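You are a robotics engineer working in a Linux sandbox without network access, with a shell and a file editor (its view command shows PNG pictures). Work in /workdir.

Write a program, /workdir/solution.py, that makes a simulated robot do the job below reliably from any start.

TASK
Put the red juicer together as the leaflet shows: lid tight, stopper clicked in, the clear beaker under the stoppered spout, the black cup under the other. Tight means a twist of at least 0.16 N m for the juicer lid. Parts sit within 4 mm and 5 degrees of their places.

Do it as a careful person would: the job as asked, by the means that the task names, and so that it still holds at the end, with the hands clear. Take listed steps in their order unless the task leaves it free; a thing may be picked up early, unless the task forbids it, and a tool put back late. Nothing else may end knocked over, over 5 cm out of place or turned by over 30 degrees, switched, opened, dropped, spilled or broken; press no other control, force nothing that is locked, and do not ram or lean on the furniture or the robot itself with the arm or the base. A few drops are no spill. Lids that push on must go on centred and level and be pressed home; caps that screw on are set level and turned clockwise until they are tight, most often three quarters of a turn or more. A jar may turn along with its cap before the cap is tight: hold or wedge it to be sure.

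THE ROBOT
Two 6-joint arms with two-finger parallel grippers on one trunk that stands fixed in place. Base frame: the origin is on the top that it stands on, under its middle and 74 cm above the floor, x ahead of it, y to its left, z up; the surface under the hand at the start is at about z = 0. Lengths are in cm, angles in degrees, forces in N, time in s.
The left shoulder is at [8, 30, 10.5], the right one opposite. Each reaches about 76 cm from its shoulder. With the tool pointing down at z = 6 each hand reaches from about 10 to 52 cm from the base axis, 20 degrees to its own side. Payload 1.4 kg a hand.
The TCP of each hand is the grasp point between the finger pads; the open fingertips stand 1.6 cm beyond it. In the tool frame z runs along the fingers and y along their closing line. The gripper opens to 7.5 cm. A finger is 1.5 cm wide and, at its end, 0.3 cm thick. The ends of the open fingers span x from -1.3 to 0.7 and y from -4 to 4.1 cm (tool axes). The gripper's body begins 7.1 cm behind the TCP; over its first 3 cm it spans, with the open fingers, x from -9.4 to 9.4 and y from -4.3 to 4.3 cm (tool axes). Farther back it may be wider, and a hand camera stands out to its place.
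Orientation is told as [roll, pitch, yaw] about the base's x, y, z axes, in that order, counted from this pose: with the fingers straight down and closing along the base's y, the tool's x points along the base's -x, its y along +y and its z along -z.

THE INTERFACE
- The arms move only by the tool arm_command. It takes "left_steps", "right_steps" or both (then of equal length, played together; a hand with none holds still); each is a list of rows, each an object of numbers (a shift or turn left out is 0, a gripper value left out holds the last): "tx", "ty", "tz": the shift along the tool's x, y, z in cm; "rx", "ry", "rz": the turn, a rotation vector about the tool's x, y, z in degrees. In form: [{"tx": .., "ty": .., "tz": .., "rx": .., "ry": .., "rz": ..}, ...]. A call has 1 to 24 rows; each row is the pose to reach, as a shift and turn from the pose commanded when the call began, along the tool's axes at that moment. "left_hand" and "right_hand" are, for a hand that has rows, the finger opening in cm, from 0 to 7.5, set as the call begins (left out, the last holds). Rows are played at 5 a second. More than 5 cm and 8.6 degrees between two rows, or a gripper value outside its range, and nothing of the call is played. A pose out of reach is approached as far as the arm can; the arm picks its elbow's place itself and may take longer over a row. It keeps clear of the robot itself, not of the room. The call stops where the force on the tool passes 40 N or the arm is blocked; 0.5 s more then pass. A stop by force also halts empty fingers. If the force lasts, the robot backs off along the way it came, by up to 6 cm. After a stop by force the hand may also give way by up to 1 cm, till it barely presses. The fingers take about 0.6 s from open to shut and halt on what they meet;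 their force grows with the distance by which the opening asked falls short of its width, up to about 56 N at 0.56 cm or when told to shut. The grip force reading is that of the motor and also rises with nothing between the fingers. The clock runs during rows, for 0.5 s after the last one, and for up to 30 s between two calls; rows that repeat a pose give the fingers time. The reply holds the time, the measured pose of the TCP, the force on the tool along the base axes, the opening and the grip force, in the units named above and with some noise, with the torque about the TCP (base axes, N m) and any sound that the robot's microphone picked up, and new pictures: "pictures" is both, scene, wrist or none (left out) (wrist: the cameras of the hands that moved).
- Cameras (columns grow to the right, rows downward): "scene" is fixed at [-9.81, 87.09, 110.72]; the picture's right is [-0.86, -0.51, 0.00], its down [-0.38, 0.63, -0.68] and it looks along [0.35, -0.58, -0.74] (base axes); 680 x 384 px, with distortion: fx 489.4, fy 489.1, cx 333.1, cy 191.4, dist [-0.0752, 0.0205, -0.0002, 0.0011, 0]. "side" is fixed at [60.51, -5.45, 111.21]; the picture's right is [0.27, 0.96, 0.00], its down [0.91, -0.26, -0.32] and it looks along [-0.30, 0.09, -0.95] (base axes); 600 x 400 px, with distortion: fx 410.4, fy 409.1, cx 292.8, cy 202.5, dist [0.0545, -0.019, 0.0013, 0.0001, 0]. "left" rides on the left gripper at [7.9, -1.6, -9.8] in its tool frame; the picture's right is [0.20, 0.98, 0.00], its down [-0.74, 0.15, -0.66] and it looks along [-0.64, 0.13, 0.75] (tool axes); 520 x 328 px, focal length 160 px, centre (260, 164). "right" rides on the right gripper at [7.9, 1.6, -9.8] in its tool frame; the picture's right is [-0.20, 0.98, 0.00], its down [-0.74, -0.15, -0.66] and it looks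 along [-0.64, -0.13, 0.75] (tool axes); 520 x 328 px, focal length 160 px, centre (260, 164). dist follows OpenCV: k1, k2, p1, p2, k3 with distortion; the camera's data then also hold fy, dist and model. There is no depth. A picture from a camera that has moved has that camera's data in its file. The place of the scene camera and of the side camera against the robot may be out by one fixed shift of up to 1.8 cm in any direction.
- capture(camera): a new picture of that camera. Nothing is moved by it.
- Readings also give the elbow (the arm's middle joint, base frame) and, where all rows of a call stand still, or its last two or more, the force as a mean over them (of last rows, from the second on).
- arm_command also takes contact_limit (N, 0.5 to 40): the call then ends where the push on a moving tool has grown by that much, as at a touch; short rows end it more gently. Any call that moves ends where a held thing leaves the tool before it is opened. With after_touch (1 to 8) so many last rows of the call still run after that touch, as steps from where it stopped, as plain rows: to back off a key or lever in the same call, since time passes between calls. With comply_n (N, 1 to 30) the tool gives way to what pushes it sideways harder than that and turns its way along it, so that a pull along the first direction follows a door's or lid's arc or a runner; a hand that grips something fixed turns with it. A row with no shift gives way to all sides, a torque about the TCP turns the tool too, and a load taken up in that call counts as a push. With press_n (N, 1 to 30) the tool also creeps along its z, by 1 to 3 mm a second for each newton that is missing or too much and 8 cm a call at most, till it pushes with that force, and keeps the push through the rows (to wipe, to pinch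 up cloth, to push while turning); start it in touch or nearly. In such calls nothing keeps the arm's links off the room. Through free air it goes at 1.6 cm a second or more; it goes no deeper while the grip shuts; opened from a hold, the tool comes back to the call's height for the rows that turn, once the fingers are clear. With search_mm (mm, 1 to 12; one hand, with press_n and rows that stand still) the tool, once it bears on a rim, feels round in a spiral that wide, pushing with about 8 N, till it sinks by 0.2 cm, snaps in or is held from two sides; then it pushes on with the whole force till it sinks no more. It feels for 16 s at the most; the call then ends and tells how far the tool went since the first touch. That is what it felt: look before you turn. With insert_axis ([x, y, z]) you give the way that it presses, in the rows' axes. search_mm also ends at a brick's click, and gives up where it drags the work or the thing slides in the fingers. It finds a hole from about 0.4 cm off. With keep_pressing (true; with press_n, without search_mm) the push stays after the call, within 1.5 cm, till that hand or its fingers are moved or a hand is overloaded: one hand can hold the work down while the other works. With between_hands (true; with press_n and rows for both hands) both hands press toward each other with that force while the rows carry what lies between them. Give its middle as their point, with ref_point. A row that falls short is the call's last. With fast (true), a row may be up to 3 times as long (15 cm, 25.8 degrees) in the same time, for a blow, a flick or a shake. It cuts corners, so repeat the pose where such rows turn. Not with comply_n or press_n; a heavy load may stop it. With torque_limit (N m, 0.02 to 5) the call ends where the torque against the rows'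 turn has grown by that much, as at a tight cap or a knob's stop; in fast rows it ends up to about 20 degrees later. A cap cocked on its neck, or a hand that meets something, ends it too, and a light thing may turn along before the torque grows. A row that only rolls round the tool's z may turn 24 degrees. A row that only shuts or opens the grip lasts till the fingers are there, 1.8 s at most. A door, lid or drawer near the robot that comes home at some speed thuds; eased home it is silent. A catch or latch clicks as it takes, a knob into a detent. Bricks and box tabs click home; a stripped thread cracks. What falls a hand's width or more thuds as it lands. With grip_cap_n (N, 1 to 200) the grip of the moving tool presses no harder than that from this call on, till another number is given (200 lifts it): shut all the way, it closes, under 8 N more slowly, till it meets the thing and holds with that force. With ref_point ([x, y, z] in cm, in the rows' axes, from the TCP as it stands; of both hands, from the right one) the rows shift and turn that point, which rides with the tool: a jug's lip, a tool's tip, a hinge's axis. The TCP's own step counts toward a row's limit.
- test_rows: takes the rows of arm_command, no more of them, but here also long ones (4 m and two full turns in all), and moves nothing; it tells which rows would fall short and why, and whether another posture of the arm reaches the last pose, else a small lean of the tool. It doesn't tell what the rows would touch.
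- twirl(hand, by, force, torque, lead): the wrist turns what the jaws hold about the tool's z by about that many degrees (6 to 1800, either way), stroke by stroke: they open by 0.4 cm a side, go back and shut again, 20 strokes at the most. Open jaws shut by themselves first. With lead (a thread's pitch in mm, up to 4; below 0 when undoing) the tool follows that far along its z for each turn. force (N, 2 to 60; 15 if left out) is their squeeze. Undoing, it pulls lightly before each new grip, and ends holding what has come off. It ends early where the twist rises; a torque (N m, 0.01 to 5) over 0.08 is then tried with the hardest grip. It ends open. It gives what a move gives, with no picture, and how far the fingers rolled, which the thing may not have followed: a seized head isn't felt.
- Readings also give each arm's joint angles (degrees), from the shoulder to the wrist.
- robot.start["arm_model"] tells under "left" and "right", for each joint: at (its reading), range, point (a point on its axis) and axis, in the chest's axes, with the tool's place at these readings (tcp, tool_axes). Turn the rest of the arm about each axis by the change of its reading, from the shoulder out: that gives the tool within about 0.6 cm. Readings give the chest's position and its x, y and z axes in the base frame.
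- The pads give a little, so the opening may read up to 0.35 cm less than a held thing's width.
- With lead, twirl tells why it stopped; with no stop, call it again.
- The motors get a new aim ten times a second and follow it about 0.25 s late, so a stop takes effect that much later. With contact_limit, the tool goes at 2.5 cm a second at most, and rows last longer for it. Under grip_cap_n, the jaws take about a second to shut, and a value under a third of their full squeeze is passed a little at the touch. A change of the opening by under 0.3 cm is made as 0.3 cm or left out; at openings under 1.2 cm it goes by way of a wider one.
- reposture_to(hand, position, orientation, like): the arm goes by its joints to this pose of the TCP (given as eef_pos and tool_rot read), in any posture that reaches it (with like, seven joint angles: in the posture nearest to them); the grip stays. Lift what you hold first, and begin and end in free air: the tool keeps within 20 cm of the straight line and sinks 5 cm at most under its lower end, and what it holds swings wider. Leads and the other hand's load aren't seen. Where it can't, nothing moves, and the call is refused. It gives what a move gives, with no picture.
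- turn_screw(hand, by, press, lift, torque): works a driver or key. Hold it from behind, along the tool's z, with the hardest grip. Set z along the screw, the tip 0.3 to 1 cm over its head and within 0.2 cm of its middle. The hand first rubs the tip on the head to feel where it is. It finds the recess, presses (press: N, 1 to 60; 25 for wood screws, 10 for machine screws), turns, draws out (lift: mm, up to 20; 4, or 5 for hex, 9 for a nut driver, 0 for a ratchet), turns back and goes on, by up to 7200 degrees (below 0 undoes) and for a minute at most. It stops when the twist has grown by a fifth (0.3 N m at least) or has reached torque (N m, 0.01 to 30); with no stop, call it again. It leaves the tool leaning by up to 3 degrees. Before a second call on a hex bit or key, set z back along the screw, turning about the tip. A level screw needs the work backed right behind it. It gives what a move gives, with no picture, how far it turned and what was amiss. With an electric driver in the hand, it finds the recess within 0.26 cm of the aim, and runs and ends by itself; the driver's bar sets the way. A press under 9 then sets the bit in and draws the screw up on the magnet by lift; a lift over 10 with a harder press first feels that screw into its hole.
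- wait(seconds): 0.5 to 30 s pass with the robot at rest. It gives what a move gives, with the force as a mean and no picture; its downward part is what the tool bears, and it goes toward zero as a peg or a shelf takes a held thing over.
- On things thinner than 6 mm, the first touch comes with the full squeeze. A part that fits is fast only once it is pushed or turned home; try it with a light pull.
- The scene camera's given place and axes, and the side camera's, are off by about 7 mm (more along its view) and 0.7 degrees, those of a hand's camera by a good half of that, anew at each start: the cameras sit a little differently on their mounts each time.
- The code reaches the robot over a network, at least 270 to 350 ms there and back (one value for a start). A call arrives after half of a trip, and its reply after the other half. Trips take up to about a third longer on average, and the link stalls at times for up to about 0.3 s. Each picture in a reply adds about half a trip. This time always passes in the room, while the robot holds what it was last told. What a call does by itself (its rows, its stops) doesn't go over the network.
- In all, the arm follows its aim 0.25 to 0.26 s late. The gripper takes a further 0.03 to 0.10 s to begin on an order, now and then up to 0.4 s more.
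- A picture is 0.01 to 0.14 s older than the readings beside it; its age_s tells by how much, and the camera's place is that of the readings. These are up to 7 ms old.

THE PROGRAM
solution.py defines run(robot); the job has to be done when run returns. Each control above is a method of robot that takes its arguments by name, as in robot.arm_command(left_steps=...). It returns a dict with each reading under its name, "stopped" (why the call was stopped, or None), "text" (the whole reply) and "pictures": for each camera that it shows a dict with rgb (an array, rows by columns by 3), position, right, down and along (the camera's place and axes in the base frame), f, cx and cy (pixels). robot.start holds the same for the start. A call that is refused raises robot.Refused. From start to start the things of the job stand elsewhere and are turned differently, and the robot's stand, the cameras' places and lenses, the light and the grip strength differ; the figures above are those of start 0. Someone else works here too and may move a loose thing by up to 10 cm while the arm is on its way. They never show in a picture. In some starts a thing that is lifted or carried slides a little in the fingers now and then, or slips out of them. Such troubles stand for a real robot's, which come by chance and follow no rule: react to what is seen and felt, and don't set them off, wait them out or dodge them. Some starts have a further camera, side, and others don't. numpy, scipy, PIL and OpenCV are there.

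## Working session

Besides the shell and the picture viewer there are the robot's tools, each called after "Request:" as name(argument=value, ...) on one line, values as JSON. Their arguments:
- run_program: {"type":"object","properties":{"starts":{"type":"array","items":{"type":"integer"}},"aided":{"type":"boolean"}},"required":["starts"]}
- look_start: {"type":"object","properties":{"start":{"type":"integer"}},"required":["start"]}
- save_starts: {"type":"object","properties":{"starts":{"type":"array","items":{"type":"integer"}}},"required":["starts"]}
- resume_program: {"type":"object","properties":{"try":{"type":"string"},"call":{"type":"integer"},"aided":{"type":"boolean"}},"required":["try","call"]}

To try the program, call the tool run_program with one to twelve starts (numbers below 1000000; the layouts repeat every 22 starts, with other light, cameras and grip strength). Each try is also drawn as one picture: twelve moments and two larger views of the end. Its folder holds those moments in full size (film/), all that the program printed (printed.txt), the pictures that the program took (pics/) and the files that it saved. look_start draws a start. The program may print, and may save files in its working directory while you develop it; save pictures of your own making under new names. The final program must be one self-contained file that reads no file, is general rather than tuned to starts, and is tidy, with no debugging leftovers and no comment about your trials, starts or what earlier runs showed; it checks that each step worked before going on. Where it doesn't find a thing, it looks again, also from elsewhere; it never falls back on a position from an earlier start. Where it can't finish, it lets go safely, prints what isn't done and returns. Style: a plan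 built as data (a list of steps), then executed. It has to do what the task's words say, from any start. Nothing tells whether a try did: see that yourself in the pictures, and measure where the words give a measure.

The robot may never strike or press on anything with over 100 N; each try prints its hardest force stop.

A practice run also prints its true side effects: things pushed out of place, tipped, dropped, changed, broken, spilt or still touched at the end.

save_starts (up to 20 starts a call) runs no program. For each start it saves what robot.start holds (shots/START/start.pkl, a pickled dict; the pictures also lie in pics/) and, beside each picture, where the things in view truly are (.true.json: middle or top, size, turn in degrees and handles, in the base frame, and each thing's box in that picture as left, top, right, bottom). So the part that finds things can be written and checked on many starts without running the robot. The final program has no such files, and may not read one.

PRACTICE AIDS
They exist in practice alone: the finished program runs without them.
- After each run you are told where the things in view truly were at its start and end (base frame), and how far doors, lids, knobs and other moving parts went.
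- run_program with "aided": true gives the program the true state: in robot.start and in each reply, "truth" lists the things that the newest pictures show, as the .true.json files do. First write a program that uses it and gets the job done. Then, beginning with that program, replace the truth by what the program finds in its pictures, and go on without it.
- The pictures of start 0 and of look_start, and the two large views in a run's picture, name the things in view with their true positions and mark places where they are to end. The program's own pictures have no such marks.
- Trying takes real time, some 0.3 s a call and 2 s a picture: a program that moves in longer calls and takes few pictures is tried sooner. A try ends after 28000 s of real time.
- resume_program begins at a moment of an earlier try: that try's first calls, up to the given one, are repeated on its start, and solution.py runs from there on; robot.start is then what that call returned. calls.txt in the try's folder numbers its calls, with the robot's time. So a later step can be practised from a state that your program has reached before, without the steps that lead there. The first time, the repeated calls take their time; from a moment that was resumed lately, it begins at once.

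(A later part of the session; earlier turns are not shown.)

```bash
cd /workdir; cat src/geometry.py src/parts.py
```

```text
import numpy as np
from scipy.spatial import ConvexHull
from scipy.spatial.transform import Rotation
# --- cut ---

# ----------------------------------------------------------------------------------------
# Poses and solids.  Lengths are in cm; a pose is a 4 x 4 matrix.
# ----------------------------------------------------------------------------------------

UP = np.array([0.0, 0.0, 1.0])
TOOL_DOWN = np.diag([-1.0, 1.0, -1.0])


def rotation(vector):
    """The matrix of a rotation vector in radians."""
    return Rotation.from_rotvec(vector).as_matrix()


def euler(order, *degrees):
    """Rotation matrices from turns about the named axes; the angles may be arrays."""
    angles = np.stack(np.broadcast_arrays(*degrees), axis=-1)
    matrices = Rotation.from_euler(order, angles.reshape(-1, len(order)), degrees=True).as_matrix()
    return matrices.reshape(*angles.shape[:-1], 3, 3)


def turn_of(matrix):
    """The rotation vector, in radians, of a rotation matrix or pose."""
    return Rotation.from_matrix(matrix[..., :3, :3]).as_rotvec()


def pose(position=(0, 0, 0), axes=np.eye(3)):
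    """A pose, or an array of them."""
    result = np.zeros((*np.broadcast_shapes(np.shape(position)[:-1], np.shape(axes)[:-2]), 4, 4))
    result[..., :3, :3], result[..., :3, 3], result[..., 3, 3] = axes, position, 1
    return result


def standing(x=0.0, y=0.0, z=0.0, yaw=0.0):
    return pose(np.stack(np.broadcast_arrays(x, y, z), axis=-1), euler("z", yaw))


def inverse(frame):
    return pose(-frame[:3, :3].T @ frame[:3, 3], frame[:3, :3].T)


def apply(frame, points):
    """The points carried by a pose, or by each of an array of poses."""
    origin = frame[:3, 3] if frame.ndim == 2 else frame[..., None, :3, 3]
    return np.asarray(points) @ np.swapaxes(frame[..., :3, :3], -1, -2) + origin


def nudged(frame, twist):
    """The pose shifted by twist[:3] and turned about its origin by twist[3:], in world axes."""
    return pose(frame[:3, 3] + twist[:3], rotation(twist[3:]) @ frame[:3, :3])


def twisted(frame, twist):
    """The pose shifted by twist[:3] and turned about its origin by twist[3:], in its own axes."""
    return frame @ pose(twist[:3], rotation(twist[3:]))


def adjoint(frame):
    """The matrix that takes a twist from a frame's own axes and origin to its parent's."""
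    axes = frame[:3, :3]
    return np.block([[axes, np.cross(frame[:3, 3], axes.T).T], [np.zeros((3, 3)), axes]])


def spreads(shift, turn):
    """Standard deviations of a twist, from cm and degrees."""
    return np.r_[np.broadcast_to(shift, 3), np.radians(np.broadcast_to(turn, 3))]


def twist_between(start, end):
    return np.r_[end[:3, 3] - start[:3, 3], turn_of(end[:3, :3] @ start[:3, :3].T)]


def shifted(frame, shift):
    return pose(frame[..., :3, 3] + shift, frame[..., :3, :3])


def yaw_of(frame):
    return np.degrees(np.arctan2(frame[1, 0] - frame[0, 1], frame[0, 0] + frame[1, 1]))


def tilt_of(frame):
    return np.degrees(np.arccos(np.clip(frame[2, 2], -1, 1)))


def wrapped(degrees, period=360):
    return (degrees + period / 2) % period - period / 2


def unit(vectors):
    return vectors / np.maximum(np.linalg.norm(vectors, axis=-1, keepdims=True), 1e-9)


def along_lines(starts, ends, spacing):
    """Points spread over line segments, and the direction of the segment at each."""
    counts = np.round(np.linalg.norm(ends - starts, axis=1) / spacing + 0.25).astype(int)
    line = np.repeat(np.arange(len(counts)), counts)
    share = (np.arange(len(line)) - (np.cumsum(counts) - counts)[line] + 0.5) / counts[line]
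    spans = (ends - starts)[line]
    return starts[line] + share[:, None] * spans, unit(spans)


def circle(radius, height, spacing):
    count = max(8, int(2 * np.pi * radius / spacing))
    turns = (np.arange(count) + 0.5) * 2 * np.pi / count
    return np.c_[radius * np.cos(turns), radius * np.sin(turns), np.full(count, height)]


def thinned(points, spacing):
    """One of the points for each cell of a grid."""
    return points[np.unique(np.floor(points / spacing), axis=0, return_index=True)[1]]


class Lathe:
    """A surface of revolution about the z axis of a frame, from (radius, height) pairs."""

    def __init__(self, paint, *profile, frame=np.eye(4), exact=True):
        self.paint, self.frame, self.exact = paint, frame, exact
        self.profile = np.array(profile, float)
        self.r0, self.z0 = self.profile[:-1].T
        self.dr, self.dz = np.diff(self.profile, axis=0).T
        self.dz = np.where(np.abs(self.dz) < 1e-3, 1e-3, self.dz)
        self.slope = self.dr / self.dz
        turns = np.radians(np.arange(0, 360, 15))
        self.corners = apply(frame, [(r * np.cos(a), r * np.sin(a), z) for r, z in profile for a in turns])

    def hits(self, eye, rays):
        """Distances along the rays to each crossing, one column for each possible one."""
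        eye, rays = apply(inverse(self.frame), eye), rays @ self.frame[:3, :3]
        radius, growth = self.r0 + self.slope * (eye[2] - self.z0), rays[:, 2:] * self.slope
        a = (rays[:, :2] ** 2).sum(1, keepdims=True) - growth ** 2
        b = (rays[:, :2] @ eye[:2])[:, None] - radius * growth
        with np.errstate(invalid="ignore", divide="ignore"):
            root = np.sqrt(b * b - a * (eye[:2] @ eye[:2] - radius ** 2))
            reach = np.stack([(-b - root) / a, (-b + root) / a], axis=1)
            share = (eye[2] + reach * rays[:, 2, None, None] - self.z0) / self.dz
            reach = np.where((share >= 0) & (share <= 1) & (reach > 0), reach, np.inf)
        return reach.reshape(len(rays), 2 * len(self.dz))

    def outline(self, eye, spacing):
        """Points and tangents of the rims, and of the flanks as seen from the eye."""
        eye = apply(inverse(self.frame), eye)
        points, tangents = [], []
        for radius, height in np.unique(self.profile[self.profile[:, 0] > 0], axis=0):
            points.append(circle(radius, height, spacing))
            tangents.append(points[-1][:, [1, 0, 2]] * (-1 / radius, 1 / radius, 0))
        cosine = (self.r0 + self.slope * (eye[2] - self.z0)) / max(np.hypot(*eye[:2]), 1e-6)
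        seen = np.abs(cosine) < 1
        for side in (-1, 1):
            turns = np.arctan2(eye[1], eye[0]) + side * np.arccos(cosine[seen])
            ends = [np.c_[r * np.cos(turns), r * np.sin(turns), z]
                    for r, z in (self.profile[:-1][seen].T, self.profile[1:][seen].T)]
            flank = along_lines(*ends, spacing)
            points.append(flank[0])
            tangents.append(flank[1])
        return apply(self.frame, np.vstack(points)), np.vstack(tangents) @ self.frame[:3, :3].T

    def surface(self, spacing):
        section = np.vstack([self.profile, along_lines(self.profile[:-1], self.profile[1:], spacing)[0]])
        return apply(self.frame, np.vstack([circle(radius, height, spacing) for radius, height in section]))


class Hull:
    """The convex hull of some points."""

    def __init__(self, paint, corners, exact=True):
        self.paint, self.corners, self.exact = paint, np.array(corners, float), exact
        hull = ConvexHull(self.corners)
        self.facets, self.planes = hull.equations, np.unique(hull.equations.round(7), axis=0)
        self.triangles = self.corners[hull.simplices]
        self.edges = np.array([(facet, other, *np.delete(hull.simplices[facet], k))
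                               for facet, others in enumerate(hull.neighbors)
                               for k, other in enumerate(others) if facet < other])

    def hits(self, eye, rays):
        rate = rays @ self.planes[:, :3].T
        reach = -(self.planes[:, :3] @ eye + self.planes[:, 3]) / np.where(rate == 0, 1e-12, rate)
        enter = np.where(rate < 0, reach, -np.inf).max(1)
        leave = np.where(rate >= 0, reach, np.inf).min(1)
        return np.where((enter < leave) & (enter > 0), enter, np.inf)[:, None]

    def outline(self, eye, spacing):
        facing = self.facets[:, :3] @ eye + self.facets[:, 3] > 0
        edges = self.edges[facing[self.edges[:, 0]] != facing[self.edges[:, 1]]]
        return along_lines(self.corners[edges[:, 2]], self.corners[edges[:, 3]], spacing)

    def surface(self, spacing):
        points = [self.corners]
        for a, b, c in self.triangles:
            count = int(max(np.linalg.norm(b - a), np.linalg.norm(c - a)) / spacing) + 2
            shares = np.linspace(0, 1, count)[:, None]
            points.append(along_lines(a + shares * (b - a), a + shares * (c - a), spacing)[0])
        return np.vstack(points)


def box(paint, xs, ys, zs, yaw=0, exact=True):
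    corners = np.array([(x, y, z) for x in xs for y in ys for z in zs], float)
    return Hull(paint, corners @ euler("z", yaw).T, exact)


def rounded_prism(paint, power, *profile):
    """A solid whose sections are superellipses, from (half width, height) pairs."""
    turns = np.radians(np.arange(0, 360, 10))
    ring = np.c_[np.cos(turns), np.sin(turns)]
    ring /= ((np.abs(ring) ** power).sum(1) ** (1 / power))[:, None]
    return Hull(paint, [(*(half * point), z) for half, z in profile for point in ring])
from dataclasses import dataclass
from scipy.spatial import cKDTree
from geometry import *
# --- cut ---

# ----------------------------------------------------------------------------------------
# The juicer's parts.  Each has its origin on its axis, at its foot.  On the base and the
# drum the post and its fork lie along +y, the juice spout along -x, the pulp spout along +x.
# ----------------------------------------------------------------------------------------

# Paints: red, green and blue as shares of the table's brightness, and opacity.
BLACK, BROWN = (0.26, 0.27, 0.28, 1), (0.30, 0.24, 0.22, 1)
RED, ORANGE, GREEN = (0.58, 0.13, 0.14, 1), (0.80, 0.50, 0.17, 1), (0.38, 0.65, 0.22, 1)
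STEEL, MESH = (0.70, 0.72, 0.75, 1), (0.75, 0.75, 0.75, 1)
SMOKE, FROST = (0.70, 0.68, 0.66, 0.14), (0.85, 0.92, 0.95, 0.25)


@dataclass
class Grip:
    """A pinch across a knob (radius 0) or across the wall of a rim."""
    radius: float
    height: float
    width: float
    opening: float
    depth: float            # from the fingertips back to the pinched point
    force: float = 40.0

    def poses(self, headings, tilt):
        """Tool poses in the part's frame; a rim is pinched on either side of the heading."""
        axes = euler("y", -tilt) @ TOOL_DOWN
        sides = (-self.radius, self.radius) if self.radius else (0.0,)
        return np.concatenate([standing(yaw=headings) @ pose((0, side, self.height), axes)
                               @ pose((-0.2, 0, self.depth - FINGERTIP)) for side in sides])


class Part:
    """A shape to recognise and keep clear of; its look repeats every `period` degrees (0: round)."""

    def __init__(self, solids, grip=None, period=0):
        self.solids, self.grip, self.period = solids, grip, period
        points = thinned(np.vstack([solid.surface(0.15) for solid in solids]), 0.2)
        self.tree, self.skin = cKDTree(points), thinned(points, 1.4)
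        self.height, self.radius = points[:, 2].max(), np.hypot(*points[:, :2].T).max()
        self.middle = UP * self.height / 2
        self.span = np.linalg.norm(points - self.middle, axis=1).max()


def ring(paint, inner, outer, bottom, top):
    return Lathe(paint, (inner, bottom), (outer, bottom), (outer, top), (inner, top), (inner, bottom))


def slab(paint, yaw, thickness, *section):
    """A plate that stands along a radius, from (radius, height) pairs."""
    corners = [(radius, side * thickness / 2, height) for radius, height in section for side in (-1, 1)]
    return Hull(paint, corners @ euler("z", yaw).T)


FINGERTIP = 1.6
SOCKET = (-9.22, 0.0, 3.54)
PARTS = {
    "base": Part([
        rounded_prism(RED, 2.53, (5.95, 0), (6.15, 3), (6.15, 7), (5.89, 11.17)),
        rounded_prism(BLACK, 2.53, (5.89, 11.17), (5.85, 12.26), (5.65, 12.46), (2, 12.73)),
        Hull(BLACK, [(side * x, y, z) for side in (-1, 1) for x, y, z in
                     [(x, y, z) for x, y in ((1.19, 7.11), (1.42, 7.34), (1.42, 9.04), (1.19, 9.27))
                      for z in (0, 17.5)] + [(1.02, 7.51, 17.96), (1.02, 8.87, 17.96)]]),
        box(BLACK, (-1.12, 1.12), (5.5, 7.3), (0, 11.9)),
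        box(BLACK, (-1.1, 1.1), (-6.39, -6), (2.54, 6.5)),
        Lathe(STEEL, (1.28, 12.86), (0.5, 12.96)),
        Lathe(STEEL, (0.5, 13), (0.5, 14.8), (0, 15.3), exact=False)], period=360),
    "drum": Part([
        ring(BLACK, 6.39, 6.54, 0, 0.74),
        Lathe(SMOKE, (6.39, 0.7), (6.39, 7.45)),
        Lathe(SMOKE, (6.15, 0.3), (6.15, 7.45), exact=False),
        Lathe(BLACK, (0, 6.2), (1.08, 6.2), (1.08, 10.78), (0, 10.78),
              frame=pose((0, 0, 1.16), euler("y", -90))),
        Lathe(BLACK, (1.04, 2), (1.04, SOCKET[2]), (0, SOCKET[2]), frame=standing(SOCKET[0])),
        box(BLACK, (6.2, 10.36), (-1.61, 1.61), (0.19, 2.17)),
        box(BLACK, (1.59, 2.0), (6.1, 8.58), (0.31, 4.4)),
        box(BLACK, (-2.0, -1.59), (6.1, 8.58), (0.31, 4.4))],
        Grip(6.28, 6.5, 0.25, 2.4, 1.4, 200), period=360),
    "wiper": Part([
        ring(BLACK, 5.53, 5.96, 0, 0.42), ring(BLACK, 3.07, 3.7, 0, 0.5), ring(BLACK, 4.24, 4.59, 3.8, 4.95),
        *(box(BLACK, (3.1, 5.6), (-0.3, 0.3), (0, 0.42), yaw) for yaw in range(45, 360, 90)),
        *(slab(BLACK, yaw, 0.57, (3.51, 0.5), (3.84, 0.5), (4.29, 3.9), (4.62, 3.9)) for yaw in range(45, 360, 90)),
        *(slab(GREEN, yaw, 0.3, (4.17, 0.4), (5.94, 0.4), (5.94, 3.5), (4.5, 4.2)) for yaw in (45, 225))],
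        Grip(4.42, 4.55, 0.35, 2.0, 0.7, 200), period=180),
    "strainer": Part([
        Lathe(ORANGE, (3.75, 4.54), (4.06, 4.54), (4.1, 6.28), (3.85, 6.28), (3.75, 4.54)),
        Lathe(ORANGE, (2.67, 0), (2.95, 0), (3.05, 0.77), (2.82, 0.77), (2.67, 0)),
        Lathe(MESH, (2.75, 0.7), (3.85, 4.55), exact=False)],
        Grip(3.96, 5.85, 0.25, 2.0, 0.7, 200)),
    "auger": Part([
        Lathe(BROWN, (0, 0), (2.34, 0), (3.13, 5.06), (1.09, 6), (1.06, 7.28), (0, 7.28))],
        Grip(0, 6.85, 2.15, 4.5, 0.8)),
    "lid": Part([
        ring(BLACK, 6.8, 6.93, 0, 1.21),
        Lathe(SMOKE, (6.7, 0), (6.7, 1.25), (2.49, 2), exact=False),
        Lathe(SMOKE, (2.49, 2), (2.49, 7.41)),
        Lathe(SMOKE, (2.25, 2), (2.25, 7.41), exact=False),
        Lathe(SMOKE, (2.49, 5), (2.9, 5), exact=False)],
        Grip(0, 6.3, 5.0, 7.5, 1.2)),
    "hopper": Part([
        Lathe(RED, (2.7, 0), (2.87, 0), (2.87, 2.05), (5.38, 3.93), (5.5, 5.1), (5.3, 5.1), (5.2, 4.0),
              (2.6, 2.1), (2.7, 0))],
        Grip(5.37, 4.75, 0.2, 1.8, 0.7, 200)),
    "pusher": Part([
        Lathe(BLACK, (0, 0), (1.9, 0), (2.09, 5.01), (2.43, 5.01), (2.43, 5.48), (1.32, 5.48), (1.26, 8.84),
              (0, 8.84))],
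        Grip(0, 7.6, 2.55, 5.0, 1.3)),
    "stopper": Part([
        Lathe(GREEN, (0, 0), (0.65, 0), (0.65, 1.19), (1.15, 1.19), (1.15, 2.42), (0, 2.42))],
        Grip(0, 1.95, 2.3, 4.5, 0.7, 200)),
    "beaker": Part([
        Lathe(FROST, (0, 0), (3.03, 0), (3.52, 10.5))],
        Grip(3.38, 9.7, 0.2, 2.0, 1.2, 30)),
    "cup": Part([
        Lathe(BLACK, (0, 0), (2.95, 0), (3.49, 10.47), (3.3, 10.47))],
        Grip(3.38, 9.7, 0.2, 2.0, 1.2, 30)),
}
```

```bash
cd /workdir; cat src/kinematics.py src/planning.py
```

```text
from parts import *
# --- cut ---

# ----------------------------------------------------------------------------------------
# The arms' build.  Joint angles are in degrees, six to an arm, from the shoulder out.
# ----------------------------------------------------------------------------------------

SIDES = {"left": 1, "right": -1}
JOINTS = [0, 1, 3, 4, 5, 6]         # the readings list a seventh joint, which is locked

# A finger in tool axes, with y counted outward from its pad: two convex pieces, and the
# edges of it that the hand's camera sees.
KNEE = [(0.68, 0, -1.2), (0.68, 0.68, -1.2), (-3.0, 0.1, -1.2), (-3.0, 0.4, -1.2)]
FINGER = ([(0.68, 0, 1.62), (0.68, 0.22, 1.62), (-0.4, 0, 1.62), (-0.4, 0.22, 1.62), *KNEE],
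          [*KNEE, (0.7, 2.35, -5.15), (0.7, 0.5, -6.8), (0.7, 2.45, -6.8), (-8.6, 0.35, -6.6), (-8.6, 2.45, -6.8)])
FINGER_EDGES = np.array([[(0.66, 0.66, -1.0), (0.66, 0.24, 1.3)], [(0.7, 2.1, -4.75), (0.7, 0.8, -1.6)],
                         [(-1.6, -0.02, 0.3), (-5.0, 0.2, -3.4)], [(0.46, 0.17, 1.64), (0.46, 0.09, 1.64)]])
HAND_CAMERA = np.array([7.85, -1.62, -9.85])


def beads(start, end, radius):
    """Spheres (x, y, z, radius) that stand in for a rod."""
    count = int(np.linalg.norm(np.subtract(end, start)) / radius) + 2
    return np.c_[np.linspace(start, end, count), np.full(count, radius)]


def carried(frames, spheres):
    points = apply(frames, spheres[:, :3])
    return np.concatenate([points, np.broadcast_to(spheres[:, 3:], (*points.shape[:-1], 1))], axis=-1)


FINGER_SPHERES = np.vstack([
    beads((0.54, 0.12, 1.47), (-0.3, 0.12, 1.47), 0.14), beads((0.46, 0.15, 1.1), (0.35, 0.33, -1.2), 0.25),
    beads((-0.5, 0.14, 1.15), (-2.7, 0.25, -1.3), 0.22), beads((-0.3, 0.22, 0.2), (-1.2, 0.3, -1.3), 0.3),
    beads((0.28, 0.38, -1.5), (0.25, 1.88, -5.1), 0.43), beads((0.25, 0.55, -2.2), (0.25, 0.9, -6.2), 0.45),
    beads((-2.8, 0.5, -1.9), (-8.0, 0.9, -6.2), 0.55), beads((-1.1, 0.6, -2.2), (-1.8, 1.3, -5.0), 0.7),
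    beads((-0.4, 1.5, -5.9), (-7.8, 1.5, -6.4), 1.1)])
PALM_SPHERES = np.vstack(
    [beads((x, -3.2, -8.2), (x, 3.2, -8.2), 1.8) for x in (-1.1, -4.4, -7.6)]
    + [beads((-4.4, 0, -11), (-4.4, 0, -17), 3.5)])
MAST_SPHERES = np.vstack([beads((0, 0, 0), (0, 0, 1), 5.8), beads((0, 0, 6), (-11, 0, 37), 3.5),
                          beads((-11, 0, 37), (-10, 0, 62), 5)])


class Chain:
    """An arm's kinematics: a turntable, three parallel hinges, a sideways hinge and a roll."""

    def __init__(self, side, start):
        model = start["arm_model"][side]
        chest = pose(start["chest position"], np.transpose(start["chest axes"]))
        self.mirror = np.array([SIDES[side], 1, 1, 1, SIDES[side], SIDES[side]])
        angles = np.radians(self.joints(model["at"]))
        points = apply(chest, model["point"])[JOINTS]
        roll_axis = chest[:3, :3] @ model["axis"][-1]
        wrist = points[5] + roll_axis * ((points[4] - points[5]) @ roll_axis)
        self.limits = np.sort(self.joints(np.transpose(model["range"])).T)
        self.foot = points[0] * (1, 1, 0)
        self.wrist = np.array(model["tool_axes"]) @ (chest[:3, :3].T @ (wrist - chest[:3, 3]) - model["tcp"])
        # In the arm's upright plane a point is the complex number reach + i * height.
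        knots = (np.vstack([points[1:4], wrist]) - self.foot) @ (np.cos(angles[0]), -np.sin(angles[0]), 1j)
        self.shoulder, self.links = knots[0], np.diff(knots) * np.exp(1j * np.cumsum(angles[1:4]))
        camera = HAND_CAMERA * (1, SIDES[side], 1)
        self.palm = np.vstack([PALM_SPHERES, beads((-1, 0, -12), camera, 1.0), np.r_[camera, 2.1]])
        self.column = np.vstack([beads(self.foot + 3 * UP, self.foot + 10 * UP, 5.0),
                                 beads(self.foot - (0, 8, 2.5), self.foot + (0, 8, -2.5), 4.5)])

    def joints(self, reading):
        """Joint angles as read, with those of the right arm counted like those of the left."""
        middle = np.array([0, 0, 0, 0, 90, 0])
        return middle + self.mirror * (np.asarray(reading)[..., JOINTS] - middle)

    def forward(self, joints):
        """The tool's pose, and the places of shoulder, elbow, forearm's end and wrist."""
        joints = np.asarray(joints, float)
        pitches = np.cumsum(joints[..., 1:4], axis=-1)
        plane = self.shoulder + np.cumsum(self.links * np.exp(-1j * np.radians(pitches)), axis=-1)
        plane = np.insert(plane, 0, self.shoulder, axis=-1)
        heading = euler("z", -joints[..., 0])
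        knots = self.foot + plane.real[..., None] * heading[..., None, :, 0] + plane.imag[..., None] * UP
        axes = heading @ euler("YXZ", pitches[..., 2] - 180, joints[..., 4] - 90, joints[..., 5]) @ TOOL_DOWN
        return pose(knots[..., 3, :] - axes @ self.wrist, axes), knots

    def solve(self, tools):
        """The joints for tool poses; out of reach, the elbow comes out straight."""
        wrist = tools[..., :3, 3] + tools[..., :3, :3] @ self.wrist - self.foot
        heading = np.degrees(np.arctan2(wrist[..., 1], wrist[..., 0]))
        turn = euler("z", -heading) @ tools[..., :3, :3] @ TOOL_DOWN
        pitch = np.pi + np.arctan2(turn[..., 0, 2], turn[..., 2, 2])
        lean = np.pi / 2 - np.arcsin(np.clip(turn[..., 1, 2], -1, 1))
        roll = np.arctan2(turn[..., 1, 0], turn[..., 1, 1])
        span = (np.hypot(wrist[..., 0], wrist[..., 1]) + 1j * wrist[..., 2]
                - self.shoulder - self.links[2] * np.exp(-1j * pitch))
        upper, fore = np.abs(self.links[:2])
        bend = np.arccos(np.clip((np.abs(span) ** 2 - upper ** 2 - fore ** 2) / (2 * upper * fore), -1, 1))
        elbow = bend + np.angle(self.links[1] / self.links[0])
        shoulder = np.angle((self.links[0] + self.links[1] * np.exp(-1j * elbow)) / span)
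        angles = np.degrees([shoulder, elbow, pitch - shoulder - elbow, lean, roll])
        return np.stack([-heading, *angles], axis=-1)

    def leeway(self, joints):
        """Degrees left to the nearest joint limit or awkward posture."""
        room = np.minimum(joints - self.limits[:, 0], self.limits[:, 1] - joints)
        wrist = self.forward(joints)[1][..., 3, :2] - self.foot[:2]
        awkward = [(joints[..., 2] - 25) / 2, room[..., 4] - 10, 3 * (np.linalg.norm(wrist, axis=-1) - 7)]
        return np.minimum(room.min(-1), np.min(awkward, axis=0))

    def axes(self, joints):
        """A point on each joint's axis, and the axis."""
        tool, knots = self.forward(joints)
        hinge = euler("z", -joints[0])[:, 1]
        sideways = euler("ZY", -joints[0], joints[1:4].sum() - 180)[:, 0]
        return np.vstack([self.foot, knots, knots[3]]), np.array([-UP, hinge, hinge, hinge, sideways, -tool[:3, 2]])

    def wrist_loads(self, joints):
        """The torque, in N m, that the hand's weight puts on each of the wrist's joints."""
        points, axes = self.axes(joints)
        hand, motor = apply(self.forward(joints)[0], (-3.5, 0, -8)), points[4] + 4 * axes[4]
        torques = np.cross(hand - points, -0.059 * UP) + np.cross(motor - points, -0.039 * UP)
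        return (torques * axes).sum(1) * (0, 0, 0, 1, 1, 1)

    def hand_spheres(self, tools, opening):
        finger = FINGER_SPHERES + (0, opening / 2, 0, 0)
        return carried(tools, np.vstack([finger, finger * (1, -1, 1, 1), self.palm]))

    def link_spheres(self, joints):
        knots = self.forward(joints)[1]
        motor = knots[..., 3, :] + 4 * euler("ZY", -joints[..., 0], joints[..., 1:4].sum(-1) - 180)[..., 0]
        points = np.concatenate([np.linspace(knots[..., 0, :], knots[..., 1, :], 6, axis=-2)[..., 1:, :],
                                 np.linspace(knots[..., 1, :], knots[..., 2, :], 7, axis=-2),
                                 motor[..., None, :]], axis=-2)
        radii = np.broadcast_to([4.5] * 4 + [6, 6.5, 6.5] + [4.8] * 5 + [4.2], points.shape[:-1])
        return np.concatenate([points, radii[..., None]], axis=-1)
from functools import cache
from scipy.sparse.csgraph import dijkstra
from scipy.spatial.distance import cdist
from kinematics import *
# --- cut ---

# ----------------------------------------------------------------------------------------
# Free space, paths and the choice of grips.
# ----------------------------------------------------------------------------------------

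FAR = 3.0                           # clearances are told up to here
HEADINGS = np.arange(0, 360, 10.0)
TILTS = np.arange(10, 81, 5.0)


class Failure(Exception):
    """A step did not work out."""


def gaps(tree, points, radii):
    return tree.query(points, distance_upper_bound=FAR + radii.max())[0] - radii


class Space:
    """What one arm has to keep clear of: the table, parts, clutter, the mast and the other arm."""

    def __init__(self, chain, parts, clutter, other_arm):
        self.chain, self.parts, self.clutter = chain, parts, clutter
        self.robot = np.vstack([MAST_SPHERES, other_arm])

    def gaps_to_things(self, spheres):
        points, radii = spheres[..., :3], spheres[..., 3]
        room = np.full(radii.shape, FAR)
        for name, frame in self.parts.items():
            part, local = PARTS[name], apply(inverse(frame), points)
            near = ((np.hypot(local[..., 0], local[..., 1]) < part.radius + FAR + radii)
                    & (np.abs(local[..., 2] - part.height / 2) < part.height / 2 + FAR + radii))
            if near.any():
                room[near] = np.minimum(room[near], gaps(part.tree, local[near], radii[near]))
        return np.minimum(room, gaps(self.clutter, points, radii + 1.5))

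    def clearance(self, joints, opening, load=None):
        """The narrowest gap for each posture; load is a held part's name and pose in the tool."""
        tools = self.chain.forward(joints)[0]
        hand = self.chain.hand_spheres(tools, opening)
        if load:
            skin = apply(load[1], PARTS[load[0]].skin)
            hand = np.concatenate([hand, carried(tools, np.c_[skin, np.full(len(skin), 0.4)])], axis=1)
        spheres = np.concatenate([hand, self.chain.link_spheres(joints)], axis=1)
        room = np.minimum(self.gaps_to_things(spheres), spheres[..., 2] - spheres[..., 3]).min(1)
        for mine, theirs in ((spheres, self.robot), (hand, self.chain.column)):
            flat = mine.reshape(-1, 4)
            apart = (cdist(flat[:, :3], theirs[:, :3]) - theirs[:, 3]).min(1) - flat[:, 3]
            room = np.minimum(room, apart.reshape(len(mine), -1).min(1))
        return room

    def strain(self, tools, opening, least=0.2, load=None):
        """How cramped each series of tool poses is for the arm; infinite where it cannot be played."""
        joints = self.chain.solve(tools)
        leeway = self.chain.leeway(joints).min(1)
        cost = np.where(leeway > 4, (np.maximum(30 - leeway, 0) / 12) ** 2, np.inf)
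        room = np.full(len(tools), FAR)
        for postures in np.swapaxes(joints, 0, 1):
            live = np.isfinite(cost) & (room > least)
            if live.any():
                room[live] = np.minimum(room[live], self.clearance(postures[live], opening, load))
        return np.where(room > least, cost + 1.5 / np.maximum(room + 0.1, 0.1), np.inf)

    def path(self, start, goal, opening, load=None, margin=2.5):
        """Postures that lead from start to goal along straight lines of the joints, or None."""
        ends = np.array([start, goal])
        tips, rooms = self.chain.forward(ends)[0][:, :3, 3], self.clearance(ends, opening, load)

        def free(postures):
            away = cdist(self.chain.forward(postures)[0][:, :3, 3], tips)
            needed = np.minimum(margin, (rooms - 0.25 + 0.15 * away).min(1))
            return ((self.clearance(postures, opening, load) > needed)
                    & (self.chain.leeway(postures) > min(3, self.chain.leeway(ends).min() - 1)))

        def passable(a, b):
            return free(np.linspace(a, b, int(np.abs(a - b).max() / 2) + 3)[1:-1]).all()

        if passable(start, goal):
            return ends
        random = np.random.default_rng(0)
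        spread = random.normal(size=(400, 6)) * (25, 25, 25, 25, 15, 25) * random.uniform(0.2, 1.3, (400, 1))
        nodes = start + np.clip(random.uniform(-0.3, 1.3, (400, 1)), 0, 1) * (goal - start) + spread
        nodes = np.vstack([ends, nodes[free(nodes)]])
        lengths, tried = cdist(nodes, nodes) ** 1.1 + 20, {(0, 1): False}
        while len(tried) < 500:
            for (a, b), clear in tried.items():
                lengths[a, b] = lengths[b, a] = lengths[a, b] if clear else 0
            before, route = dijkstra(lengths, indices=1, return_predecessors=True)[1], [0]
            while route[-1] > 1 or len(route) == 1:
                route.append(before[route[-1]])
            if route[-1] < 0:
                break
            legs = [tuple(sorted(leg)) for leg in zip(route, route[1:])]
            if all(tried.get(leg) or tried.setdefault(leg, passable(*nodes[list(leg)])) for leg in legs):
                return nodes[route]
        return None

    def strains(self, name, frame, way, opening, least):
        """The strain of each grip on a part that moves from a pose along a straight way."""
        tools = shifted((frame @ grips(name)).reshape(-1, 1, 4, 4), np.linspace(0, 1, 3)[:, None] * way)
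        return self.strain(tools, opening, least).reshape(grips(name).shape[:3])


@cache
def grips(name):
    """Tool poses on a part, by tilt, side of the rim and heading."""
    return np.array([PARTS[name].grip.poses(HEADINGS, tilt) for tilt in TILTS]).reshape(len(TILTS), -1, len(HEADINGS), 4, 4)


@cache
def awkwardness(name):
    """A cost for each grip: infinite where the open hand would meet the part itself."""
    part = PARTS[name]
    finger = FINGER_SPHERES + (0, part.grip.opening / 2, 0, 0)
    camera = np.c_[HAND_CAMERA * [(1, 1, 1), (1, -1, 1)], (2.1, 2.1)]
    spheres = carried(grips(name), np.vstack([finger, finger * (1, -1, 1, 1), PALM_SPHERES, camera]))
    room = np.minimum(gaps(part.tree, spheres[..., :3], spheres[..., 3]).min(-1), 0.6)
    return np.where(room > 0.05, 5 * (0.6 - room) + TILTS[:, None, None] / 40, np.inf)


def turned(strains, degrees):
    """The strains of the same grips once the part is turned about its axis."""
    return np.roll(strains, -round(degrees / HEADINGS[1]), axis=-1)


def fitting_turns(name):
    """The turns about its own axis that leave a part as it was."""
    return np.arange(0, 360, PARTS[name].period or HEADINGS[1])


def best_grip(name, pickings, placings):
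    """Of strains by hand for taking and for leaving a part: the least sum, its hand and its grip."""
    options = []
    for hand, picking in pickings.items():
        placing = np.min([turned(placings[hand], turn) for turn in fitting_turns(name)], axis=0)
        total = picking + placing + awkwardness(name)
        options.append((total.min(), hand, grips(name)[np.unravel_index(total.argmin(), total.shape)]))
    return min(options, key=lambda option: option[0])
```

```bash
cd /workdir; cat src/belief.py src/vision.py
```

```text
import copy
from scipy.linalg import block_diag
from planning import *
# --- cut ---

# ----------------------------------------------------------------------------------------
# What is known of every pose, as one Kalman filter.  The arms' readings are off by some
# degrees, so their errors are estimated along with the cameras' mounts and the parts' places.
# ----------------------------------------------------------------------------------------

STANDING = (1, 1, 0.01, 0.01, 0.01, 1)      # scales the doubt about a thing that rests on the table


class Belief:
    """The joint covariance of small corrections to all its members."""

    def __init__(self):
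        self.members, self.covariance = [], np.zeros((0, 0))

    def enrol(self, member, deviations):
        member.slots = np.arange(len(deviations)) + len(self.covariance)
        self.members.append(member)
        self.covariance = block_diag(self.covariance, np.diag(deviations ** 2))

    def loosen(self, slots, deviations, kept=1.0):
        """Keep only a share of what is known about some corrections, and add fresh doubt."""
        self.covariance[slots] *= kept
        self.covariance[:, slots] *= kept
        self.covariance[slots, slots] += np.square(deviations)

    def doubt(self, jacobian):
        return jacobian @ self.covariance @ jacobian.T

    def update(self, jacobian, prior, twist, posterior=None):
        """Take in that a twist with the prior covariance came out as given, with the posterior."""
        gain = self.covariance @ jacobian.T @ np.linalg.inv(prior)
        for member in self.members:
            member.correct(gain[member.slots] @ twist)
        if posterior is not None:
            self.covariance -= gain @ (prior - posterior) @ gain.T
            self.covariance = (self.covariance + self.covariance.T) / 2


class Frame:
    """An uncertain pose that rides on a parent: a tool, another frame, or None for the room."""

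    def __init__(self, belief, parent, local, deviations):
        self.belief, self.parent, self.local = belief, parent, local
        belief.enrol(self, deviations)

    @property
    def pose(self):
        return self.parent.pose @ self.local if self.parent else self.local

    def jacobian(self):
        """How the corrections move this frame, as twists about the room's origin."""
        result = self.parent.jacobian() if self.parent else np.zeros((6, len(self.belief.covariance)))
        result[:, self.slots] = adjoint(self.pose)
        return result

    def correct(self, change):
        self.local = twisted(self.local, change)

    def reset(self, parent, local, deviations):
        self.parent, self.local = parent, local
        self.belief.loosen(self.slots, deviations, kept=0)


class Tool:
    """Where a tool truly is, given where its motors say that it is."""
    OFFSETS, STAND, PLAY = slice(0, 6), slice(6, 12), slice(12, 18)
    SAG = np.radians([0, 0, 0, 0.6, 0.9, 0.64])       # for each N m of load
    PLAY_SPREAD = spreads(0.1, 0.25)                    # what the model misses; it fades with travel

    def __init__(self, belief, chain, reading):
        self.belief, self.chain, self.reading = belief, chain, reading
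        self.errors = np.r_[np.zeros(6), 0, 0, -0.5, 0, np.radians(-0.9), 0, np.zeros(6)]
        belief.enrol(self, np.r_[np.radians([0.4, 0.5, 0.5, 3, 1.5, 2]), spreads((1.2, 0.8, 0.8), (0.3, 0.5, 0.01)),
                                 self.PLAY_SPREAD])

    @property
    def pose(self):
        return self.truly(self.reading)

    def posture(self, reading):
        """The true joint angles, and the pose of the arm's stand against its nominal place."""
        joints, foot = self.chain.solve(reading), pose(self.chain.foot)
        stand = twisted(foot, self.errors[self.STAND]) @ inverse(foot)
        return joints + np.degrees(self.errors[self.OFFSETS] + self.SAG * self.chain.wrist_loads(joints)), stand

    def truly(self, reading):
        joints, stand = self.posture(reading)
        return twisted(stand @ self.chain.forward(joints)[0], self.errors[self.PLAY])

    def reading_for(self, target):
        """The reading at which the tool truly has the target pose."""
        reading = self.chain.forward(self.true_chain().solve(target) - np.degrees(self.errors[self.OFFSETS]))[0]
        for _ in range(3):
            reading = reading @ inverse(self.truly(reading)) @ target
        return reading

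    def true_chain(self):
        """The arm's chain with its foot and joint limits where they truly are."""
        chain = copy.copy(self.chain)
        chain.foot = chain.foot + self.errors[self.STAND][:3]
        chain.limits = chain.limits + np.degrees(self.errors[self.OFFSETS])[:, None]
        return chain

    def jacobian(self):
        joints, stand = self.posture(self.reading)
        points, axes = self.chain.axes(joints)
        result = np.zeros((6, len(self.belief.covariance)))
        result[:, self.slots] = np.hstack([adjoint(stand) @ np.vstack([np.cross(points, axes).T, axes.T]),
                                           adjoint(stand @ pose(self.chain.foot)), adjoint(self.pose)])
        return result

    def correct(self, change):
        self.errors = self.errors + change

    def moved_to(self, reading):
        kept = np.exp(-np.linalg.norm(twist_between(self.reading, reading) / spreads(25, 60)))
        self.errors[self.PLAY] *= kept
        self.belief.loosen(self.slots[self.PLAY], self.PLAY_SPREAD * np.sqrt(1 - kept ** 2), kept)
        self.reading = reading


def relative_jacobian(frame, observer):
    """How the corrections move a frame against an observer, as twists in its own axes."""
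    return adjoint(inverse(frame.pose)) @ (frame.jacobian() - observer.jacobian())
import cv2
from functools import cached_property
from belief import *
# --- cut ---

# ----------------------------------------------------------------------------------------
# Pictures, and fitting the parts' outlines to the edges in them.
# ----------------------------------------------------------------------------------------

EDGE_BIAS = 0.22                    # pixels by which an edge shows up on its dark side
DIRECTIONS = 16
MODEL_ERROR = np.diag(spreads(0.03, 0.15) ** 2)


def camera_pose(data):
    left, _, right = np.linalg.svd(np.transpose([data["right"], data["down"], data["along"]]))
    return pose(data["position"], left @ right)


class Picture:
    """An undistorted picture, scaled so that the table is white, and the pose it was taken from."""

    def __init__(self, data, eye):
        self.eye, self.focal, self.centre = eye, data["f"], np.array([data["cx"], data["cy"]]) - 0.5
        image = data["rgb"].astype(np.float32)
        if "dist" in data:
            lens, ideal = (np.array([[self.focal, 0, self.centre[0]], [0, fy, self.centre[1]], [0, 0, 1]])
                           for fy in (data["fy"], self.focal))
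            maps = cv2.initUndistortRectifyMap(lens, np.array(data["dist"]), None, ideal, image.shape[1::-1], cv2.CV_32F)
            image = cv2.remap(image, *maps, cv2.INTER_CUBIC, borderMode=cv2.BORDER_REPLICATE)
        grey = image[np.ptp(image, axis=2) < 0.3 * image.max(2)]
        white = np.median(grey[grey.sum(1) >= np.percentile(grey.sum(1), 60)], axis=0)
        self.image = cv2.GaussianBlur(image / white, (0, 0), 0.7)
        self.size = np.array(image.shape[1::-1])
        self.hidden = np.zeros(image.shape[:2], np.uint8)

    def project(self, points):
        """Pixels and depths of points in the room."""
        local = apply(inverse(self.eye), points)
        return local[..., :2] / np.maximum(local[..., 2:], 0.5) * self.focal + self.centre, local[..., 2]

    def rays(self, pixels):
        return unit(np.c_[(pixels - self.centre) / self.focal, np.ones(len(pixels))]) @ self.eye[:3, :3].T

    def lookup(self, layer, pixels):
        columns, rows = np.moveaxis(np.clip(pixels + 0.5, 0, self.size - 1).astype(int), -1, 0)
        return layer[rows, columns]

    def shows(self, points):
        pixels, depths = self.project(points)
        return ((depths > 2) & (pixels > 2).all(-1) & (pixels < self.size - 3).all(-1)
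                & (self.lookup(self.hidden, pixels) == 0))

    def hide_hull(self, corners):
        outline = cv2.convexHull(self.project(corners)[0].round().astype(np.int32))
        cv2.fillConvexPoly(self.hidden, outline, 1)
        cv2.polylines(self.hidden, [outline], True, 1, 9)

    def hide_spheres(self, spheres):
        corners = unit(np.array([(x, y, z) for x in (-1, 0, 1) for y in (-1, 0, 1) for z in (-1, 0, 1)]))
        for sphere in spheres[self.project(spheres[:, :3])[1] > spheres[:, 3] + 2]:
            self.hide_hull(sphere[:3] + sphere[3] * corners)

    @cached_property
    def edge_distances(self):
        """For each direction of brightening, the distance to the nearest such edge."""
        across, down = (cv2.Sobel(self.image[..., 2], cv2.CV_32F, *order) / 8 for order in ((1, 0), (0, 1)))
        strong, angle = np.hypot(across, down) > 0.035, np.arctan2(down, across)
        edges = [strong & (np.cos(angle - 2 * np.pi * k / DIRECTIONS) > 0.9) for k in range(DIRECTIONS)]
        return np.array([cv2.distanceTransform(np.uint8(~edge), cv2.DIST_L2, 3) for edge in edges])

    def nearest_edges(self, pixels, normals, contrasts, reach):
        """How far along its normal each expected edge lies, and how clearly it shows (0 to 1)."""
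        steps = np.arange(-reach - 1, reach + 1.01, 0.5)
        spots = (pixels[:, None] + steps[:, None] * normals[:, None]).astype(np.float32)
        colours = cv2.remap(self.image, spots[..., 0], spots[..., 1], cv2.INTER_CUBIC, borderMode=cv2.BORDER_REPLICATE)
        levels = np.einsum("nsc,nc->ns", colours, contrasts / (contrasts ** 2).sum(1, keepdims=True))
        rise = (levels[:, 2:] - levels[:, :-2]) / 0.15
        before, at, after, steps = rise[:, :-2], rise[:, 1:-1], rise[:, 2:], steps[2:-2]
        merit = np.where((at > before) & (at >= after), np.clip(at, 0, 1) * np.exp(-1.4 * (steps / reach) ** 2), 0)
        best = np.arange(len(pixels)), merit.argmax(1)
        between = 0.25 * (before - after)[best] / np.minimum((before - 2 * at + after)[best], -1e-9)
        found = merit[best] > 0.05
        return np.where(found, steps[best[1]] + between + EDGE_BIAS, 0), found * np.clip(at[best], 0, 1) ** 2


def shade(scene, eye, rays):
    """The colours that the parts of a scene (poses by name) give along rays, before white."""
    reaches, paints = [np.full((len(rays), 1), 1e6)], [(1, 1, 1, 1)]
    for name, frame in scene.items():
        part, start, local = PARTS[name], apply(inverse(frame), eye), rays @ frame[:3, :3]
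        near = np.linalg.norm(np.cross(local, part.middle - start), axis=1) < part.span + 0.1
        for solid in part.solids if near.any() else ():
            hits = np.sort(solid.hits(start, local[near]), axis=1)[:, :1 if solid.paint[3] == 1 else 4]
            reaches.append(np.full((len(rays), hits.shape[1]), np.inf))
            reaches[-1][near] = hits
            paints += [solid.paint] * hits.shape[1]
    layers = np.array(paints)[np.argsort(np.hstack(reaches), axis=1)[:, :12]]
    light = np.cumprod(np.c_[np.ones(len(rays)), 1 - layers[:, :-1, 3]], axis=1)
    return ((light * layers[..., 3])[..., None] * layers[..., :3]).sum(1)


class Outline:
    """Points on the edges that something should show, in its own frame.

    The tangents run so that the brighter side is on their right in the picture.
    """

    def __init__(self, points, tangents, contrasts):
        self.points, self.tangents, self.contrasts = points, tangents, contrasts
        self.weights = np.minimum(np.linalg.norm(contrasts, axis=1) / 0.5, 1)

    @classmethod
    def of_part(cls, picture, scene, name, pixels_apart=4):
        frame, eye = scene[name], picture.eye[:3, 3]
        start = apply(inverse(frame), eye)
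        spacing = min(pixels_apart * np.linalg.norm(start - PARTS[name].middle) / picture.focal, 0.6)
        points, tangents = map(np.vstack, zip(*(solid.outline(start, spacing)
                                                for solid in PARTS[name].solids if solid.exact)))
        shown = picture.shows(apply(frame, points))
        points, tangents = points[shown], tangents[shown]
        pixels, normals = cls(points, tangents, tangents).seen(picture, frame)
        left, right = np.split(shade(scene, eye, picture.rays(np.vstack([pixels - 0.03 * normals,
                                                                         pixels + 0.03 * normals]))), 2)
        signs = np.where((right - left).sum(1, keepdims=True) < 0, -1, 1)
        clear = np.linalg.norm(right - left, axis=1) > 0.05
        return cls(points[clear], (signs * tangents)[clear], (signs * (right - left))[clear])

    def seen(self, picture, frame):
        """The points' pixels, and the normals there."""
        pixels = picture.project(apply(frame, self.points))[0]
        ahead = picture.project(apply(frame, self.points + 0.01 * self.tangents))[0]
        return pixels, unit(ahead - pixels)[:, ::-1] * (-1, 1)

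    def motion(self, picture, frame):
        """How each pixel moves with a twist of the frame: an array of 2 x 6 matrices."""
        relative = inverse(picture.eye) @ frame
        local = apply(relative, self.points)
        slopes = relative[:2, :3] - (local[:, :2] / local[:, 2:])[..., None] * relative[2, :3]
        slopes *= picture.focal / local[:, 2, None, None]
        return np.concatenate([slopes, np.cross(self.points[:, None], slopes)], axis=2)

    def wander(self, picture, frame, prior):
        """By how many pixels the outline may be off."""
        motion = self.motion(picture, frame)
        return np.sqrt(np.einsum("nij,jk,nik->n", motion, prior, motion).mean())

    def search(self, picture, frame, prior):
        """The twist, within the prior, that lays the strong edges best onto those in the picture."""
        pixels, normals = self.seen(picture, frame)
        chosen = np.flatnonzero(self.contrasts[:, 2] > 0.3)
        if len(chosen) < 12:
            return np.zeros(6)
        chosen, root = chosen[::len(chosen) // 250 + 1], np.linalg.cholesky(prior)
        motion = (self.motion(picture, frame)[chosen] @ root).reshape(-1, 6).T
        direction = np.round(np.arctan2(*normals[chosen].T[::-1]) * DIRECTIONS / (2 * np.pi)).astype(int)
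        random = np.random.default_rng(0)
        trials = random.normal(size=(2500, 6)) * random.uniform(0.3, 1.5, (2500, 1))
        for softness in (6, 5, 4, 3, 3, 2, 2, 1.5):
            spots = pixels[chosen] + (trials @ motion).reshape(len(trials), -1, 2)
            columns, rows = np.moveaxis(np.clip(spots + 0.5, 0, picture.size - 1).astype(int), -1, 0)
            merit = np.exp(-picture.edge_distances[direction, rows, columns] / softness).mean(1)
            best = trials[np.argsort(0.003 * (trials ** 2).sum(1) - merit)[:30]]
            a, b, c = best[random.integers(0, 30, (3, 600))]
            trials = np.vstack([best, a + (b - c) / 2 + random.normal(size=a.shape) * 0.015 * softness])
        return root @ best[0]

    def fit(self, picture, frame, prior, twist, reaches=(4, 3, 2, 2)):
        """Refine a twist.  Returns it, its covariance, and the share of the edges that were found."""
        firmness = np.linalg.inv(prior)
        for reach in reaches:
            moved = twisted(frame, twist)
            pixels, normals = self.seen(picture, moved)
            offsets, clarity = picture.nearest_edges(pixels, normals, self.contrasts, reach)
            slopes, step = np.einsum("ni,nij->nj", normals, self.motion(picture, moved)), np.zeros(6)
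            for _ in range(5):
                misses = offsets - slopes @ step
                weights = 0.5 * self.weights * clarity / (1 + (4 * misses / reach) ** 2)
                information = slopes.T @ (slopes * weights[:, None]) + firmness
                step = np.linalg.solve(information, slopes.T @ (weights * offsets) - firmness @ twist)
            twist = twist + step
        agreement = np.average(np.sqrt(clarity) * (np.abs(misses) < 0.9), weights=self.weights)
        return twist, np.linalg.inv(information), agreement
```

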